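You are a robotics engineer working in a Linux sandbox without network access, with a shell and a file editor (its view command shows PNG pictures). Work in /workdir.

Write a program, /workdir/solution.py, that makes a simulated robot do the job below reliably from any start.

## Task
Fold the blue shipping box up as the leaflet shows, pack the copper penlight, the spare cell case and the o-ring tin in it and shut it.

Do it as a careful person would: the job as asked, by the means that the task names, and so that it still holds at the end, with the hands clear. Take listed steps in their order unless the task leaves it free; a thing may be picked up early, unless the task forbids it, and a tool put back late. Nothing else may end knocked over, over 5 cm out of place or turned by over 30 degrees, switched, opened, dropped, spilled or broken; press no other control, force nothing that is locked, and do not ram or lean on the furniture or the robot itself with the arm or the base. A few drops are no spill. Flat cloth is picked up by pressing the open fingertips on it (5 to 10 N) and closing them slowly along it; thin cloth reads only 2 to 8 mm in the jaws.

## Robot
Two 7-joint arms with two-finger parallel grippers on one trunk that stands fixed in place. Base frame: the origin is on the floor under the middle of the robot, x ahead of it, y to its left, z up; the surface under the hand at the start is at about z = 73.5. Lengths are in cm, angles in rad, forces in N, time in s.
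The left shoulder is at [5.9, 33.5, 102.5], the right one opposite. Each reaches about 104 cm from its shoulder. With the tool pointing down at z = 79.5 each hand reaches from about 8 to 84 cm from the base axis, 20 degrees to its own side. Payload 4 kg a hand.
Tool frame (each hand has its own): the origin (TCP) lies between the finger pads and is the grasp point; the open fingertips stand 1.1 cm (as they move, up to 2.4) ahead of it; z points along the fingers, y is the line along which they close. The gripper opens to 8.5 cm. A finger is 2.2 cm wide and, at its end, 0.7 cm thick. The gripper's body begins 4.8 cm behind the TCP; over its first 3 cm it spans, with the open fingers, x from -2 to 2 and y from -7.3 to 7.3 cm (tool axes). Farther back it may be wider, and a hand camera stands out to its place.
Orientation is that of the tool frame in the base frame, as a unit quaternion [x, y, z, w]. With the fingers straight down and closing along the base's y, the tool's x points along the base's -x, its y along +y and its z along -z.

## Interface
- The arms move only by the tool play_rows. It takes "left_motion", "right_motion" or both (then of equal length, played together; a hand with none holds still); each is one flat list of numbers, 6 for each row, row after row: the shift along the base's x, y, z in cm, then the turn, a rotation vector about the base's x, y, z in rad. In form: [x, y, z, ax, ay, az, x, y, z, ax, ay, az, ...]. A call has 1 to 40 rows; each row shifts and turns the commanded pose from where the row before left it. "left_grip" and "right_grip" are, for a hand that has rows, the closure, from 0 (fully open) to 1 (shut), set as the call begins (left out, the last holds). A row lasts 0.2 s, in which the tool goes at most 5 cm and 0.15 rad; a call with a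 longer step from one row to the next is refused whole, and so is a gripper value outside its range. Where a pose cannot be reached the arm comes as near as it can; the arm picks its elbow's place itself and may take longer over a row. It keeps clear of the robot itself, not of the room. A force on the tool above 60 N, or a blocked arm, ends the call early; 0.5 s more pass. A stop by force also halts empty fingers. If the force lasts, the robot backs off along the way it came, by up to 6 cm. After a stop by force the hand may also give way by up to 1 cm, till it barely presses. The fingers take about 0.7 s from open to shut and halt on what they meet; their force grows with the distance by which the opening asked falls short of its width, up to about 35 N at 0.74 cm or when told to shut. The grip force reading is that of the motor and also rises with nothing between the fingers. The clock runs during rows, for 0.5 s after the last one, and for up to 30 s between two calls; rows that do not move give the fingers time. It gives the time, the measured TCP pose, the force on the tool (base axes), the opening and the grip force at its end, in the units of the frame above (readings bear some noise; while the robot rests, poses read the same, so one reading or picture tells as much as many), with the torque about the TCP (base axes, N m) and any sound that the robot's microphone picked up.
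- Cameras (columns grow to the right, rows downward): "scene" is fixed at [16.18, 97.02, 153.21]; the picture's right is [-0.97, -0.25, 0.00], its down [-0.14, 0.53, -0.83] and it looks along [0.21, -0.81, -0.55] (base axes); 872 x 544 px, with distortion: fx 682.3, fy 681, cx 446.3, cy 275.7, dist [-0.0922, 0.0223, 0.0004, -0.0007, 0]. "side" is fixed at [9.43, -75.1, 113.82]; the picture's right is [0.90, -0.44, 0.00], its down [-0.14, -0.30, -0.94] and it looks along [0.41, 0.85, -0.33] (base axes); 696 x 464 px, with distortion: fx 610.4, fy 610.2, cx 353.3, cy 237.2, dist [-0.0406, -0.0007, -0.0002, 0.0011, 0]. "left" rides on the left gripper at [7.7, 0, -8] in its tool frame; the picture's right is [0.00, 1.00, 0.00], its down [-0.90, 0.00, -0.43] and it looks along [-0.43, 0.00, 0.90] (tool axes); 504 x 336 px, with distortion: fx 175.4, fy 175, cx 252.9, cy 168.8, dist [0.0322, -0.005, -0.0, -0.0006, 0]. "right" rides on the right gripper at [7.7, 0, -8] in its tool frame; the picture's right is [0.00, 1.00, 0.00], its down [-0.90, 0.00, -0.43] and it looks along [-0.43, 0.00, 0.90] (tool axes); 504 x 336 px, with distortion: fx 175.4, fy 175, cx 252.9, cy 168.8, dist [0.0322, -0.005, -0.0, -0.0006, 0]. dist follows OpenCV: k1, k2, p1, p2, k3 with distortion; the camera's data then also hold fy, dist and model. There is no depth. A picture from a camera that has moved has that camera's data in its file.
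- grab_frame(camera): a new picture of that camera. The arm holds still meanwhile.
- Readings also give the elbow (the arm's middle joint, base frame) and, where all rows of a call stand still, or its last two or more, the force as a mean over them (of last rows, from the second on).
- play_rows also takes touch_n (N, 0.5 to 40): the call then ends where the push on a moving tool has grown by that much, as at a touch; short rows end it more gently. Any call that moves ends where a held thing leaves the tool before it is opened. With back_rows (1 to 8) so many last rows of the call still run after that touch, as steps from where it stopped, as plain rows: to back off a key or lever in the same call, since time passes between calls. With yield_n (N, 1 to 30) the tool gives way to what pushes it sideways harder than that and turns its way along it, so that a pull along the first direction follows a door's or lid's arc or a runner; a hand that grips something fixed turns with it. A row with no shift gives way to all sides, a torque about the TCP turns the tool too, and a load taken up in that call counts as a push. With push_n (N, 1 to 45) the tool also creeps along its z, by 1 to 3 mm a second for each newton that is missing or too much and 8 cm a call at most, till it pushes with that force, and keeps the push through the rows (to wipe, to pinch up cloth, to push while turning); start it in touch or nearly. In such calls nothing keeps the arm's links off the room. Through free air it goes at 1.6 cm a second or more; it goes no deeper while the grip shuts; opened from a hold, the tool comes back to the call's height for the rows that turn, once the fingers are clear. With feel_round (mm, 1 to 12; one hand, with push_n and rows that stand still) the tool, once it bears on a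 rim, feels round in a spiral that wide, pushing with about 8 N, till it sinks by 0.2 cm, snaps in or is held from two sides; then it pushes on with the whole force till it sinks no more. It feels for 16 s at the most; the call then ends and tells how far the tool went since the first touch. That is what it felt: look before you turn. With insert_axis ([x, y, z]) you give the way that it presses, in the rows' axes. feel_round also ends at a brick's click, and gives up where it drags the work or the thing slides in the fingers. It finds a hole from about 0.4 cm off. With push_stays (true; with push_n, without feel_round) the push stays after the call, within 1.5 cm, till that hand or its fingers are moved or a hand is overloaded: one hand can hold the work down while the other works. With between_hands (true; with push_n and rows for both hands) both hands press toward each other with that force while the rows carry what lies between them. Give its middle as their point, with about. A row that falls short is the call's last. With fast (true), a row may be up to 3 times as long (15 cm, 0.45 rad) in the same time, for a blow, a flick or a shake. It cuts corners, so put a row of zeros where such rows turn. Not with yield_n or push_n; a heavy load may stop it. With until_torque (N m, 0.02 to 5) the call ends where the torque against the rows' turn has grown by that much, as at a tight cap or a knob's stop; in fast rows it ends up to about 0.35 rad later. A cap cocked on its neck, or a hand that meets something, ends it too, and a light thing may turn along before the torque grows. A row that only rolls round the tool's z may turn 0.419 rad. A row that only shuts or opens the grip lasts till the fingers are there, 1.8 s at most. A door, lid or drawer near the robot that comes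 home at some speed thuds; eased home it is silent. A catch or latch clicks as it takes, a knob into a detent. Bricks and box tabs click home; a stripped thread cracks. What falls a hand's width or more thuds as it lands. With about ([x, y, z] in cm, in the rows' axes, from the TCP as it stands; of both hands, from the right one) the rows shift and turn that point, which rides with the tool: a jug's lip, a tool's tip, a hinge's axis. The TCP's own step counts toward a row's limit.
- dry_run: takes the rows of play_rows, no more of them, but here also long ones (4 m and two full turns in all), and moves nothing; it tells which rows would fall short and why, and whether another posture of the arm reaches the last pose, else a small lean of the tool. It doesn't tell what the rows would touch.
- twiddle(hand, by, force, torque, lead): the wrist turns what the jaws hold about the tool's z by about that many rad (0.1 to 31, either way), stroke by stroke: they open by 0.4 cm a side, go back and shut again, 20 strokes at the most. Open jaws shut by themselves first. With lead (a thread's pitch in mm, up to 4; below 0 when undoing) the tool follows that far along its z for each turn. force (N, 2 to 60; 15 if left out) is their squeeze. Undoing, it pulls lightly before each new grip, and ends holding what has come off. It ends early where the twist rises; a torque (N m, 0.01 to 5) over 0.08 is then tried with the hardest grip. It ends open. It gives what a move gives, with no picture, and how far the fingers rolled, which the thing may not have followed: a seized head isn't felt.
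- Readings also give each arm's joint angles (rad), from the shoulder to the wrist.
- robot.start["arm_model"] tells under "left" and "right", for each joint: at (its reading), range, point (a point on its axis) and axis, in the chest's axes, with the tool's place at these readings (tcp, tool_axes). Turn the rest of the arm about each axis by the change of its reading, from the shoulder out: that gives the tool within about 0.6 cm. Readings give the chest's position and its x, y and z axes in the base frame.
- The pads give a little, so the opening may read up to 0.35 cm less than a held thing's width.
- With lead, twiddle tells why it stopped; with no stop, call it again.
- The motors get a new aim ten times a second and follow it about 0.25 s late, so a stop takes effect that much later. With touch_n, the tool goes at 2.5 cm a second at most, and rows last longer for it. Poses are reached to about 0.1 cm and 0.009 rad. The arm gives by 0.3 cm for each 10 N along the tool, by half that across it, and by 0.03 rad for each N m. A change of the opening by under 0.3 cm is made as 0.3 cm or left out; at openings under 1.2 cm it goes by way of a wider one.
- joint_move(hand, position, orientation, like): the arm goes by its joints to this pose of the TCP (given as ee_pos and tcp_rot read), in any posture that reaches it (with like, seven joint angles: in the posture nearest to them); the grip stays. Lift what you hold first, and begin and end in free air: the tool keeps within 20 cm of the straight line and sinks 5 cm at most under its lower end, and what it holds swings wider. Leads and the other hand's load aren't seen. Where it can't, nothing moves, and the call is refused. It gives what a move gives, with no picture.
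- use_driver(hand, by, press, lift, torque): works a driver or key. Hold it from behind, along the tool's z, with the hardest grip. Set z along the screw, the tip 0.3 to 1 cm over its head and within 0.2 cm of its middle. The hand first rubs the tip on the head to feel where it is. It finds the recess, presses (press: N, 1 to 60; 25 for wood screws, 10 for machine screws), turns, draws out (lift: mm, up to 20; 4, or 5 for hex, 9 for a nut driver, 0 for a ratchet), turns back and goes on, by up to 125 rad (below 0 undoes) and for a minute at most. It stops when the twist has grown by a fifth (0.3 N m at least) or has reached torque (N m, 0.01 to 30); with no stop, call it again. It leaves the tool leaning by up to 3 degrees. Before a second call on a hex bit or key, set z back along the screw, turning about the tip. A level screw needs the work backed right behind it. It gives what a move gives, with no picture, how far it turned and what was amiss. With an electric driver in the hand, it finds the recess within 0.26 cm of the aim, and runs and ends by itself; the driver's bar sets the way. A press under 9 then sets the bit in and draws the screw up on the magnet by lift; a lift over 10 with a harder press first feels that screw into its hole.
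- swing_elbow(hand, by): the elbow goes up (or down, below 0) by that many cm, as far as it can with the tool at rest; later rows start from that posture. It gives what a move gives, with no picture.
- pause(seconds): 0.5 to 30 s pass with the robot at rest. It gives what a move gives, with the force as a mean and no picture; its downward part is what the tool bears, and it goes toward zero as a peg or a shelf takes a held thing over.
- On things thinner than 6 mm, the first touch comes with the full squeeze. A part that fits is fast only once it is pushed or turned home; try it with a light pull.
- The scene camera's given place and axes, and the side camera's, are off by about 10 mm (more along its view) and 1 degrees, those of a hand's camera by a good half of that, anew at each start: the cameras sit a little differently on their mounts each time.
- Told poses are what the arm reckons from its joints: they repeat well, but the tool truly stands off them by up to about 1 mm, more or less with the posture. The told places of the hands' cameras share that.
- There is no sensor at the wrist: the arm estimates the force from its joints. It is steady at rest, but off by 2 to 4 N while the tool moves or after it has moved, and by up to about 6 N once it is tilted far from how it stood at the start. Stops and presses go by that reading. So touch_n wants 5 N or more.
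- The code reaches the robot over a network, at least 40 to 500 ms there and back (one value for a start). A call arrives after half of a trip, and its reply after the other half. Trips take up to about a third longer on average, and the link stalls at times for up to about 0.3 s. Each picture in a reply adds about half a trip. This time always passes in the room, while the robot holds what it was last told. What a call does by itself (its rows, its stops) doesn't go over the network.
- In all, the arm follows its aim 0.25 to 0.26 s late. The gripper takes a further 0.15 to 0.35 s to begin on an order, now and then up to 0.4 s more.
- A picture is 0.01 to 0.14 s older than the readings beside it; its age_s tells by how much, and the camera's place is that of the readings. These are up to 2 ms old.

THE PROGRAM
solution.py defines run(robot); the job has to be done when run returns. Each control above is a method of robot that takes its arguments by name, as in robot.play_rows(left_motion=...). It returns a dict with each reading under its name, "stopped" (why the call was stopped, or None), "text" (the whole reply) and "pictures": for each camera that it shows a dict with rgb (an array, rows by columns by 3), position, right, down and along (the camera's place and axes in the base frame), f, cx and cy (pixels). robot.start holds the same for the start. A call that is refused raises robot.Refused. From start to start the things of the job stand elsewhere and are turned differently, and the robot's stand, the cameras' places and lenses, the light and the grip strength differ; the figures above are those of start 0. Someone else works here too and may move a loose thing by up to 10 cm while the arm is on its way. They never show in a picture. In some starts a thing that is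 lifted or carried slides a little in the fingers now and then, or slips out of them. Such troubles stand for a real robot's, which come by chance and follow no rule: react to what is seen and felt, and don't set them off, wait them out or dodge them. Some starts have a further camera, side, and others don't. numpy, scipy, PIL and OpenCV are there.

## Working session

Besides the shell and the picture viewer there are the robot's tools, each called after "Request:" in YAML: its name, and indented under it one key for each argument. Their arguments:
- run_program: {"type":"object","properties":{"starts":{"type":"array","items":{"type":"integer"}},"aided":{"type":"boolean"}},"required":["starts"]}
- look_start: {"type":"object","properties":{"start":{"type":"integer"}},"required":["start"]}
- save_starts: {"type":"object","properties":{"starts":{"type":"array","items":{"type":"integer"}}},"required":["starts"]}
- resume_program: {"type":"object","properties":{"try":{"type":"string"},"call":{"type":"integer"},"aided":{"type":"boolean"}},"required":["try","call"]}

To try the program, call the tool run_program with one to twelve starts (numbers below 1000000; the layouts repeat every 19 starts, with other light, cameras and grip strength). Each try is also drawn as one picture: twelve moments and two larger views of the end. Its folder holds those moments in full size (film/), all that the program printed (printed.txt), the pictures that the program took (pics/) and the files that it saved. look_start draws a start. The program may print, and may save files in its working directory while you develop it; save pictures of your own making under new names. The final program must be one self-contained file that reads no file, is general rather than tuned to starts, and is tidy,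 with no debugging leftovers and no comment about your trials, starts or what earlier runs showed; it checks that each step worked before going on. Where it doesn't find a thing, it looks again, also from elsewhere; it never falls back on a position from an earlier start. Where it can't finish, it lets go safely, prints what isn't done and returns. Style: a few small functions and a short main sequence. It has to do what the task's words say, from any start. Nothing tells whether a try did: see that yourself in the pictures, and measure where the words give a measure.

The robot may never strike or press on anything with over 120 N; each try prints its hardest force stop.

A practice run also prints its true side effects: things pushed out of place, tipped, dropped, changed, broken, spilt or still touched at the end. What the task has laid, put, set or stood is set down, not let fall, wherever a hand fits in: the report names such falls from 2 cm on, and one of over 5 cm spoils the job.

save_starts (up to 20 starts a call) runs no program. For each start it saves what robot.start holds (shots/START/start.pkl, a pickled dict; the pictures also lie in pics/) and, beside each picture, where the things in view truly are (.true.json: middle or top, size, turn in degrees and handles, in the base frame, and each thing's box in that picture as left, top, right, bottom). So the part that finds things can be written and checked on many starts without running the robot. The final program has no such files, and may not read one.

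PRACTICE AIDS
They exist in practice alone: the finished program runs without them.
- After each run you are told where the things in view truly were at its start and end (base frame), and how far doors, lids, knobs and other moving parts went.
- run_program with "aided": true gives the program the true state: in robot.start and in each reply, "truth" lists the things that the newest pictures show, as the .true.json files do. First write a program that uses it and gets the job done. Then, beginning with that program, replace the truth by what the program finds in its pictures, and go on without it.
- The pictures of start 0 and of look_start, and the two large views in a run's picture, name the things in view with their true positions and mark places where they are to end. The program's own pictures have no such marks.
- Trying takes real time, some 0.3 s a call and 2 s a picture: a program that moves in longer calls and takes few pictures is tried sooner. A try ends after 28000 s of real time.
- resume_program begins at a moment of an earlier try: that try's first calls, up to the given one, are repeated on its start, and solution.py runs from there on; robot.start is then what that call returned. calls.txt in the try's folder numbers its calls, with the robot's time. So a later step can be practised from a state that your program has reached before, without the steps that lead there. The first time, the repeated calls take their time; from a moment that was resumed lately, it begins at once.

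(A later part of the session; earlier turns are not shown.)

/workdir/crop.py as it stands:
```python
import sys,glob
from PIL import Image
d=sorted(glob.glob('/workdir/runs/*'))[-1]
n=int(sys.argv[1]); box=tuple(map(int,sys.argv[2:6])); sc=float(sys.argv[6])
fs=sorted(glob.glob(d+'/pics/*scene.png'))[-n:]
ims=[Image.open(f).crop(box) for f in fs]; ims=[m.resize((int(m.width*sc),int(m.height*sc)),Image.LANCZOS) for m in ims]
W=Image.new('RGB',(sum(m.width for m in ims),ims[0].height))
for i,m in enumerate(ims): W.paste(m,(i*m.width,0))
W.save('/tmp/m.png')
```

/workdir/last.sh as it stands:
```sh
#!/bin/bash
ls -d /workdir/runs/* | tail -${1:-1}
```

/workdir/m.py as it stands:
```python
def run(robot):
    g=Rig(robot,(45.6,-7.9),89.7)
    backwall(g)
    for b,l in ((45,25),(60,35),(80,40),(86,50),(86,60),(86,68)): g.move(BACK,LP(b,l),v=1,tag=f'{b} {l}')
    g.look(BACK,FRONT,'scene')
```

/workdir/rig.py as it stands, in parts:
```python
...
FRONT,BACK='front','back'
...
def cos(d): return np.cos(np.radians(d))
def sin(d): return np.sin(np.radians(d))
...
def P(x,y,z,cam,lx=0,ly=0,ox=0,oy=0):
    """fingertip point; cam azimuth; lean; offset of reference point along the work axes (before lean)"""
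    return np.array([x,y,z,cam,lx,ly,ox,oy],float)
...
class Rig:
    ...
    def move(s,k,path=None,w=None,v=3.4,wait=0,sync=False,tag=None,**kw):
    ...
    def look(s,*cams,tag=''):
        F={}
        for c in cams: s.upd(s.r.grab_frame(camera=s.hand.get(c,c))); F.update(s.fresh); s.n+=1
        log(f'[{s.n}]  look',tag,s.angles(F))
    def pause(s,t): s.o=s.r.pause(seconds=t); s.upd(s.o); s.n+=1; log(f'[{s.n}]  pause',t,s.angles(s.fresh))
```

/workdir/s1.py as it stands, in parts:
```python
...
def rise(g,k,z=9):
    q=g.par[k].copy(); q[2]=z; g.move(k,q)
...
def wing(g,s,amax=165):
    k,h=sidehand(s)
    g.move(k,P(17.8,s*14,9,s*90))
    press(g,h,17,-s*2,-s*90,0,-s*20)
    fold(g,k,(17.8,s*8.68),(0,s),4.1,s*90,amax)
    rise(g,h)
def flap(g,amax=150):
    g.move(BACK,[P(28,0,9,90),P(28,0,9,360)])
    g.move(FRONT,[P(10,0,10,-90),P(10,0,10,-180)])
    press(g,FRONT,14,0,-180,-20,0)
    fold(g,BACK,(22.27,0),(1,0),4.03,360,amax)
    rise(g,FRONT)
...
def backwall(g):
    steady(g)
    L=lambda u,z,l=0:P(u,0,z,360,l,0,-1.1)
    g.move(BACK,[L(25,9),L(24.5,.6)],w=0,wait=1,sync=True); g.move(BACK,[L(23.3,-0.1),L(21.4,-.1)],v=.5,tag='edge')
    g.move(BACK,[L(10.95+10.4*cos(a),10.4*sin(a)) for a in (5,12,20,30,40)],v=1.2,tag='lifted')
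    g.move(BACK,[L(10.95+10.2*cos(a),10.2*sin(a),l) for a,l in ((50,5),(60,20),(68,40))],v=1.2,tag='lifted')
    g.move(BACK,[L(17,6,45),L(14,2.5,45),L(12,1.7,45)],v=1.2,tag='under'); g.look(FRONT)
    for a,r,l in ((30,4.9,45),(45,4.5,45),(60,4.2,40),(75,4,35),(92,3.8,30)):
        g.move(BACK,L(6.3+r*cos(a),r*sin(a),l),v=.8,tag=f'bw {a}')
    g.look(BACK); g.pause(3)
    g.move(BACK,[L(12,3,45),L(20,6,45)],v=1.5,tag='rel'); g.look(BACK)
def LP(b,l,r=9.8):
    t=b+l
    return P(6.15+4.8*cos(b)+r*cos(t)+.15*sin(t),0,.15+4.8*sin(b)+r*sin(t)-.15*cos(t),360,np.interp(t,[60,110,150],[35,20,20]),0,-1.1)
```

View /tmp/m.png

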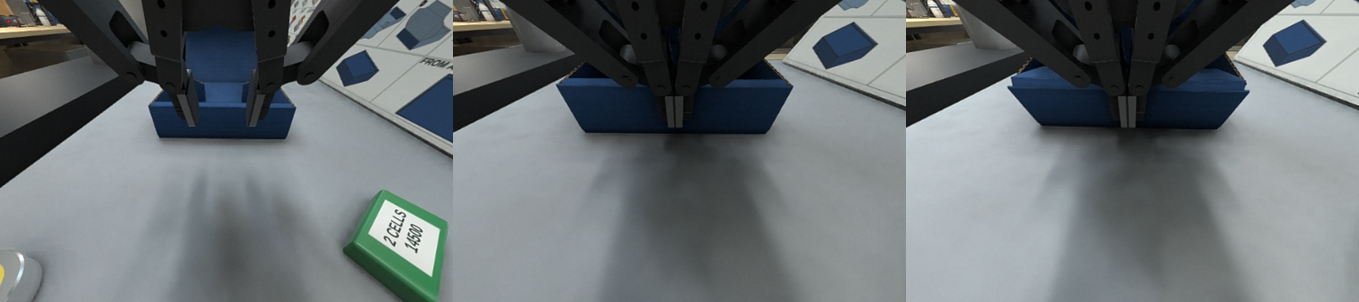

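```bash
cd /workdir && python - <<'EOF'
s=open('s1.py').read()
s=s.replace("""    g.move(BACK,[L(10.95+10.2*cos(a),10.2*sin(a),l) for a,l in ((50,5),(60,20),(68,40))],v=1.2,tag='lifted')
    g.move(BACK,[L(17,6,45),L(14,2.5,45),L(12,1.7,45)],v=1.2,tag='under'); g.look(FRONT)
""","""    A=lambda a,r,l=0:L(10.95+r*cos(a),r*sin(a),l)
    g.move(BACK,[A(50,10.6),A(60,10.7)],v=1.2,tag='lifted')
    g.move(BACK,[A(50,11.5),A(30,13),A(15,11,45)],v=2,tag='released')
    g.move(BACK,[A(a,8.8,45) for a in (18,30,45,55,66)],v=1.2,tag='again')
    g.move(BACK,A(62,2,45),v=1.2,tag='under'); g.look(FRONT)
""")
open('s1.py','w').write(s)
EOF
cat rig.py s1.py m.py > solution.py
```

```text
(no output)
```

Request:
resume_program:
  try: "029_start7"
  call: 170
  aided: true

```text
start 7: the program ran to its end; ended at 376 s after 28 calls; force stops 0; side effects: box roll is still touched; box lid is still touched; box flap is still touched; picture: runs/031_start7/film.png
truly, at the start (base frame, cm): blue shipping box middle [44.4, -1.7, 73.6], turned -91.0 degrees; copper penlight middle [54.6, 16.9, 74.5], turned 6.0 degrees; blue shipping box inside top [44.5, -1.7, 73.8], turned -91.0 degrees; spare cell case middle [58.6, -24.8, 74.4], turned -50.0 degrees; o-ring tin middle [32.0, -28.5, 74.4], turned -46.0 degrees; blue shipping box left back ear middle [53.1, 9.7, 73.6], turned to 0.0 degrees (shut 90.0, open 0.0); yellow fuse middle [50.5, 29.5, 75.6], turned -90.0 degrees; blue shipping box left side middle [44.6, 9.9, 73.6], turned to 0.0 degrees (shut 90.0, open 0.0); blue shipping box left lid wing middle [61.5, 8.4, 73.6], turned to 0.0 degrees (shut 90.0, open 0.0); fuse stand middle [50.5, 29.5, 74.2], turned -90.0 degrees; ribbed parts rest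 middle [45.0, -41.5, 74.1], turned -90.0 degrees; lamp thumb nut middle [46.5, -55.0, 82.3], turned -90.0 degrees; pack cell middle [37.6, 30.8, 77.1], turned -90.0 degrees; burnt board middle [55.5, -41.5, 74.9], turned -90.0 degrees; blue shipping box left front ear middle [35.9, 10.0, 73.6], turned to -0.0 degrees (shut 90.0, open 0.0); blue shipping box back wall middle [52.9, -1.9, 73.6], turned to -0.0 degrees (shut 90.0, open 0.0)
truly, at the end (base frame, cm): blue shipping box middle [45.8, -8.1, 73.6], turned 0.0 degrees; copper penlight middle [52.2, 23.3, 74.5], turned -80.0 degrees; blue shipping box inside top [45.8, -8.0, 73.8], turned 0.0 degrees; spare cell case middle [58.6, -24.8, 74.4], turned -50.0 degrees; o-ring tin middle [32.0, -28.5, 74.4], turned -46.0 degrees; blue shipping box wall top middle [45.8, -13.9, 78.5], turned to 74.6 degrees (shut 90.0, open 0.0); blue shipping box lid flap middle [45.8, -13.2, 82.4], turned to 78.9 degrees (shut 90.0, open 0.0); blue shipping box lid middle [45.8, -7.0, 81.2], turned to 60.7 degrees (shut 90.0, open 0.0); blue shipping box front wall middle [45.8, -14.3, 76.1], turned to 90.5 degrees (shut 90.0, open 0.0); blue shipping box inner wall middle [45.8, -13.6, 76.3], turned to 104.3 degrees (shut 90.0, open 0.0); blue shipping box right lid wing middle [54.4, -8.1, 79.8], turned to 92.9 degrees (shut 90.0, open 0.0); blue shipping box left lid wing middle [37.1, -8.0, 79.8], turned to 90.4 degrees (shut 90.0, open 0.0); blue shipping box back wall middle [45.9, -2.0, 76.1], turned to 90.5 degrees (shut 90.0, open 0.0); blue shipping box right back ear middle [52.4, -2.3, 76.1], turned to 90.0 degrees (shut 90.0, open 0.0); blue shipping box left back ear middle [39.3, -2.3, 76.1], turned to 90.0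 degrees (shut 90.0, open 0.0); blue shipping box right side middle [55.0, -8.2, 76.1], turned to 88.6 degrees (shut 90.0, open 0.0)
truly, parts that move: blue shipping box left back ear turns from 90 (shut) to 0 (open) degrees: 0 at the start, 0 to 90 on the way, 90 at the end; blue shipping box left side turns from 90 (shut) to 0 (open) degrees: 0 at the start, 0 to 88.7 on the way, 88.6 at the end; blue shipping box left lid wing turns from 90 (shut) to 0 (open) degrees: 0 at the start, 0 to 90.4 on the way, 90.4 at the end; blue shipping box left front ear turns from 90 (shut) to 0 (open) degrees: -0 at the start, -0 to -0 on the way, -0 at the end; blue shipping box back wall turns from 90 (shut) to 0 (open) degrees: -0 at the start, -0.1 to 90.5 on the way, 90.5 at the end; blue shipping box lid flap turns from 90 (shut) to 0 (open) degrees: 79.1 at the start, 78.9 to 93.6 on the way, 78.9 at the end; blue shipping box lid turns from 90 (shut) to 0 (open) degrees: 0.1 at the start, 0 to 60.7 on the way, 60.7 at the end; blue shipping box right lid wing turns from 90 (shut) to 0 (open) degrees: 93 at the start, 92.9 to 93 on the way, 92.9 at the end
```

```bash
cd /workdir && d=$(./last.sh) && cat $d/log.txt; python crop.py 1 340 160 620 440 2.5
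```

```text
[2] 337s steady f:-5.43,-0.00,5.27 F -1,5,21 w0.0 oth -2,0,-0 | LS=89 RS=89 LBE=84 RBE=82 FW=90 TOP=75 IW=104 FLAP=79 LW=90
[4] 341s edge b:22.16,-0.06,-0.05 F 9,0,3 w0.0 oth -3,3,20 | box -0.2,-0.1 0 FLAP=94 RW=93
[5] 343s lifted b:19.60,-0.09,6.98 F 8,2,7 w0.0 oth -4,3,21 | box -0.3,-0.1 0 LID=38 FLAP=88
[6] 345s lifted b:16.61,-0.09,9.60 F 4,-0,7 w0.0 oth -4,3,20 | LID=58 FLAP=82
[7] 348s released b:21.57,-0.12,2.93 F -1,-0,3 w0.0 oth -4,3,21 | box -0.3,-0.2 0 LID=24 FLAP=79
[8] 350s again b:14.59,-0.06,8.12 F -0,1,3 w0.0 oth -4,3,20 | BW=10 LID=51
[9] 352s under b:11.87,-0.05,1.77 F -2,1,1 w0.0 oth -4,3,20 | BW=7 LID=43
[10]  look  | 
[11] 353s bw 30 b:11.12,-0.16,2.37 F 7,2,2 w0.0 oth -5,3,21 | box -0.3,-0.2 0 tilt1 BW=16
[12] 354s bw 45 b:10.00,-0.26,3.25 F 6,0,4 w0.0 oth -5,3,21 | box -0.3,-0.2 0 RBE=84 BW=36 LID=32
[13] 355s bw 60 b:8.87,-0.20,3.78 F 5,2,5 w0.0 oth -5,2,22 | LBE=86 RBE=86 BW=52 LID=26
[14] 356s bw 75 b:7.76,-0.20,4.43 F 8,3,11 w0.0 oth -5,2,21 | LBE=88 RBE=88 BW=67
[15] 358s bw 92 b:6.14,-0.22,4.79 F 2,4,17 w0.0 oth -4,2,21 | LBE=89 RBE=89 BW=87
[16]  look  | 
[17]  pause 3 | 
[18] 364s rel b:20.07,-0.15,5.98 F -1,-0,4 w0.0 oth -5,2,21 | LBE=85 RBE=85
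[19]  look  | 
[20] 367s 45 25 b:13.03,-0.22,12.76 F -2,1,1 w0.0 oth -4,2,21 | BW=44
[21] 369s 60 35 b:7.85,-0.24,14.12 F -1,-1,1 w0.0 oth -4,2,21 | box -0.2,-0.2 0 RBE=87 BW=61 LID=32
[22] 371s 80 40 b:2.31,-0.26,13.52 F -1,0,2 w0.0 oth -4,2,21 | RBE=89 BW=79 LID=39
[23] 373s 86 50 b:-0.41,-0.26,11.84 F -3,0,3 w0.0 oth -4,2,21 | BW=88 LID=46
[24] 375s 86 60 b:-1.56,-0.27,10.63 F 1,-1,2 w0.0 oth -4,2,21 | RBE=90 BW=90 LID=52
[25] 376s 86 68 b:-2.27,-0.20,9.45 F -1,1,3 w0.0 oth -4,2,21 | LBE=90 LID=61
[28]  look  | 
```

View /tmp/m.png

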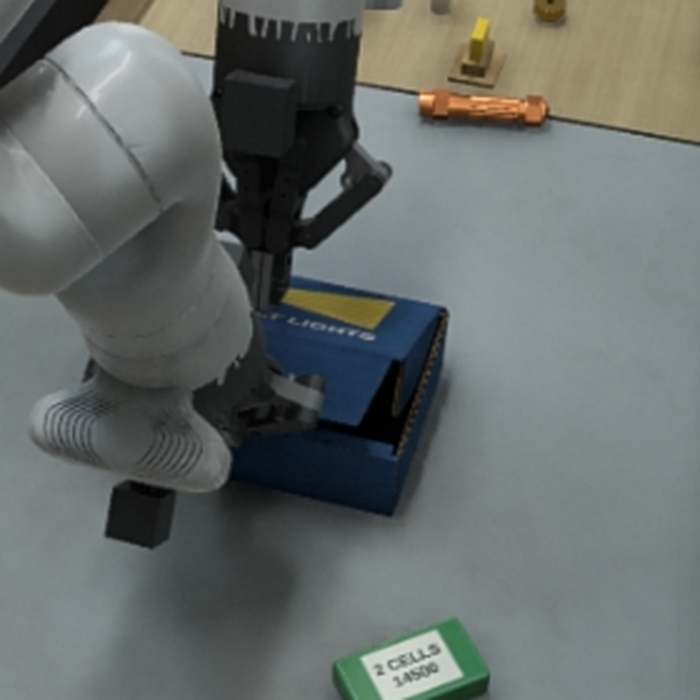

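```bash
cd /workdir && cat >> s1.py <<'EOF'
def tuck(g):
    F=lambda u,z:P(u,0,z,-180,-30,0,1.1)
    g.move(FRONT,[F(-5.8,5.9),F(-7.5,6.3),F(-7.3,8.2)],v=.8,tag='round')
    g.move(FRONT,[F(-6,7.9),F(-4.4,7.3)],v=.6,tag='push')
    g.move(BACK,LP(87,73),v=.6,tag='lid')
    g.move(FRONT,[F(-4.9,6.3)],v=.6,tag='push')
    g.move(BACK,LP(88,80),v=.6,tag='lid'); g.look('scene')
    g.move(FRONT,[F(-9,7)],v=1,tag='away')
    for l in (85,90,93,96,99): g.move(BACK,LP(90,l),v=.5,tag='lid')
    g.look('scene'); g.pause(2)
    rise(g,BACK,8); g.pause(2); rise(g,BACK,16); g.look('scene',BACK); g.pause(5)
EOF
cat > m.py <<'EOF'
def run(robot):
    g=Rig(robot,(45.8,-8.1),90)
    tuck(g)
EOF
cat rig.py s1.py m.py > solution.py
```

```text
(no output)
```

Request:
resume_program:
  try: "031_start7"
  call: 197
  aided: true

```text
start 7: the program ran to its end; ended at 405 s after 20 calls; force stops 0; side effects: none; picture: runs/032_start7/film.png
truly, at the start (base frame, cm): blue shipping box middle [44.4, -1.7, 73.6], turned -91.0 degrees; copper penlight middle [54.6, 16.9, 74.5], turned 6.0 degrees; blue shipping box inside top [44.5, -1.7, 73.8], turned -91.0 degrees; spare cell case middle [58.6, -24.8, 74.4], turned -50.0 degrees; o-ring tin middle [32.0, -28.5, 74.4], turned -46.0 degrees; blue shipping box left back ear middle [53.1, 9.7, 73.6], turned to 0.0 degrees (shut 90.0, open 0.0); yellow fuse middle [50.5, 29.5, 75.6], turned -90.0 degrees; blue shipping box left side middle [44.6, 9.9, 73.6], turned to 0.0 degrees (shut 90.0, open 0.0); blue shipping box left lid wing middle [61.5, 8.4, 73.6], turned to 0.0 degrees (shut 90.0, open 0.0); fuse stand middle [50.5, 29.5, 74.2], turned -90.0 degrees; ribbed parts rest middle [45.0, -41.5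, 74.1], turned -90.0 degrees; lamp thumb nut middle [46.5, -55.0, 82.3], turned -90.0 degrees; pack cell middle [37.6, 30.8, 77.1], turned -90.0 degrees; burnt board middle [55.5, -41.5, 74.9], turned -90.0 degrees; blue shipping box left front ear middle [35.9, 10.0, 73.6], turned to -0.0 degrees (shut 90.0, open 0.0); blue shipping box back wall middle [52.9, -1.9, 73.6], turned to -0.0 degrees (shut 90.0, open 0.0)
truly, at the end (base frame, cm): blue shipping box middle [45.9, -8.4, 73.6], turned -1.0 degrees; copper penlight middle [52.2, 23.3, 74.5], turned -80.0 degrees; blue shipping box inside top [45.9, -8.3, 73.8], turned -1.0 degrees; spare cell case middle [58.6, -24.8, 74.4], turned -50.0 degrees; o-ring tin middle [32.0, -28.5, 74.4], turned -46.0 degrees; blue shipping box wall top middle [45.8, -14.3, 78.5], turned to 74.5 degrees (shut 90.0, open 0.0); blue shipping box front wall middle [45.8, -14.6, 76.1], turned to 89.6 degrees (shut 90.0, open 0.0); blue shipping box inner wall middle [45.8, -13.9, 76.3], turned to 104.3 degrees (shut 90.0, open 0.0); blue shipping box lid flap middle [45.8, -13.5, 76.6], turned to 87.4 degrees (shut 90.0, open 0.0); blue shipping box lid middle [45.9, -7.7, 78.5], turned to 92.2 degrees (shut 90.0, open 0.0); blue shipping box left lid wing middle [37.2, -7.9, 76.7], turned to 90.4 degrees (shut 90.0, open 0.0); blue shipping box right lid wing middle [54.5, -8.1, 76.7], turned to 92.9 degrees (shut 90.0, open 0.0); blue shipping box left side middle [36.7, -8.3, 76.1], turned to 89.6 degrees (shut 90.0, open 0.0); blue shipping box right side middle [55.0, -8.5, 76.1], turned to 89.6 degrees (shut 90.0, open 0.0); blue shipping box back wall middle [45.9, -2.2, 76.1], turned to 87.3 degrees (shut 90.0, open 0.0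); blue shipping box right back ear middle [52.4, -2.6, 76.1], turned to 89.4 degrees (shut 90.0, open 0.0)
truly, parts that move: blue shipping box left back ear turns from 90 (shut) to 0 (open) degrees: 0 at the start, 0 to 90 on the way, 89.4 at the end; blue shipping box left side turns from 90 (shut) to 0 (open) degrees: 0 at the start, 0 to 89.6 on the way, 89.6 at the end; blue shipping box left lid wing turns from 90 (shut) to 0 (open) degrees: 0 at the start, 0 to 90.4 on the way, 90.4 at the end; blue shipping box left front ear turns from 90 (shut) to 0 (open) degrees: -0 at the start, -0 to -0 on the way, -0 at the end; blue shipping box back wall turns from 90 (shut) to 0 (open) degrees: -0 at the start, -0.1 to 90.6 on the way, 87.3 at the end; blue shipping box lid flap turns from 90 (shut) to 0 (open) degrees: 79.1 at the start, 78.5 to 119.1 on the way, 87.4 at the end; blue shipping box lid turns from 90 (shut) to 0 (open) degrees: 0.1 at the start, 0 to 92.9 on the way, 92.2 at the end; blue shipping box right lid wing turns from 90 (shut) to 0 (open) degrees: 93 at the start, 92.9 to 93 on the way, 92.9 at the end
```

```bash
cd /workdir && d=$(./last.sh) && cat $d/log.txt; python crop.py 3 390 240 550 400 2.5
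```

```text
[1] 378s round f:-7.25,0.22,7.16 F -0,-1,1 w0.0 oth -1,0,2 | RS=89 LBE=90 RBE=90 FW=90 TOP=74 IW=104 BW=90 LID=61 FLAP=78 LW=90 RW=93
[2] 380s push f:-4.33,0.20,6.26 F -2,-1,1 w0.0 oth -0,-0,4 | LS=89 LID=60 FLAP=111
[3] 382s lid b:-2.70,-0.09,8.37 F 1,1,3 w0.0 oth -2,0,1 | box -0.2,-0.1 0 LID=68 FLAP=119
[4] 383s push f:-4.78,0.15,5.94 F -0,1,13 w0.0 oth -1,-0,1 | box home FLAP=110
[5] 384s lid b:-3.12,-0.04,7.35 F 2,2,7 w0.0 oth -3,1,10 | LID=76 FLAP=114
[6]  look  | 
[7] 386s away f:-8.98,0.25,6.02 F 0,0,1 w0.0 oth -2,-1,3 | LID=79 FLAP=98
[8] 387s lid b:-3.55,-0.01,5.94 F -1,-0,4 w0.0 oth 0,-0,1 | box -0.4,-0.1 0 LID=88 FLAP=92
[9] 388s lid b:-3.70,-0.05,5.27 F -2,1,7 w0.0 oth 0,-0,1 | box -0.5,-0.1 -1 LID=93 FLAP=87
[10] 389s lid b:-3.71,-0.05,5.24 F 1,4,15 w0.0 oth 0,-0,1 | 
[11] 390s lid b:-3.71,-0.06,5.24 F 1,5,23 w0.0 oth 0,0,1 | 
[12] 391s lid b:-3.72,-0.06,5.24 F 3,7,32 w0.0 oth 0,0,1 | 
[13]  look  | 
[14]  pause 2 | 
[16]  pause 2 | box -0.3,-0.1 -1 BW=87
[19]  look  | 
[20]  pause 5 | 
```

View /tmp/m.png

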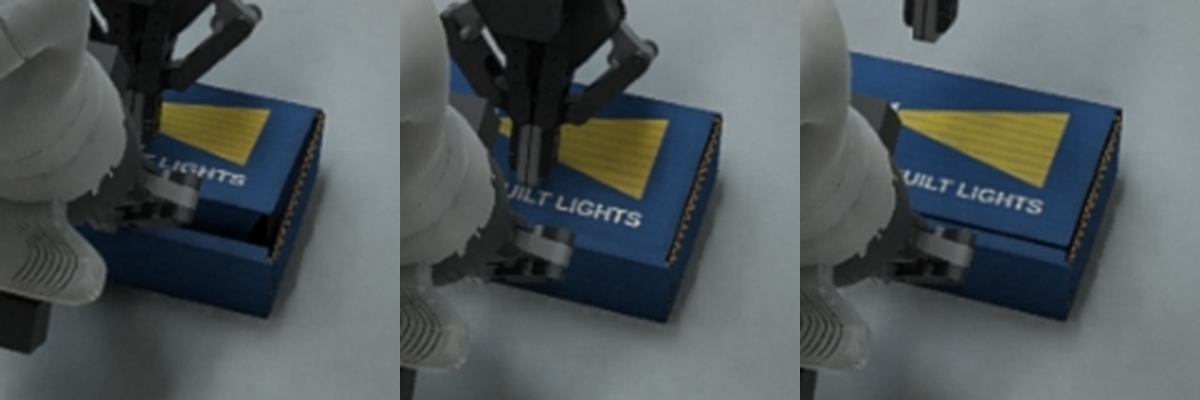

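```bash
cd /workdir
cat > m.py <<'EOF'
def run(robot):
    g=Rig(robot,(46,-2),90)
    g.move(FRONT,P(-33,0,26,90))
    for k,s,cams in ((BACK,1,(90,180,270)),(FRONT,-1,(90,0,-90))):
        for (x,y,z),c in zip(((s*3,6,30),(s*8,0,23),(s*3,-7,30)),cams):
            g.move(k,P(x,y,z,c),wait=1,tag='view'); g.look(k)
        g.move(k,P(s*33,0,26,c))
EOF
cat rig.py m.py > solution.py
```

```text
(no output)
```

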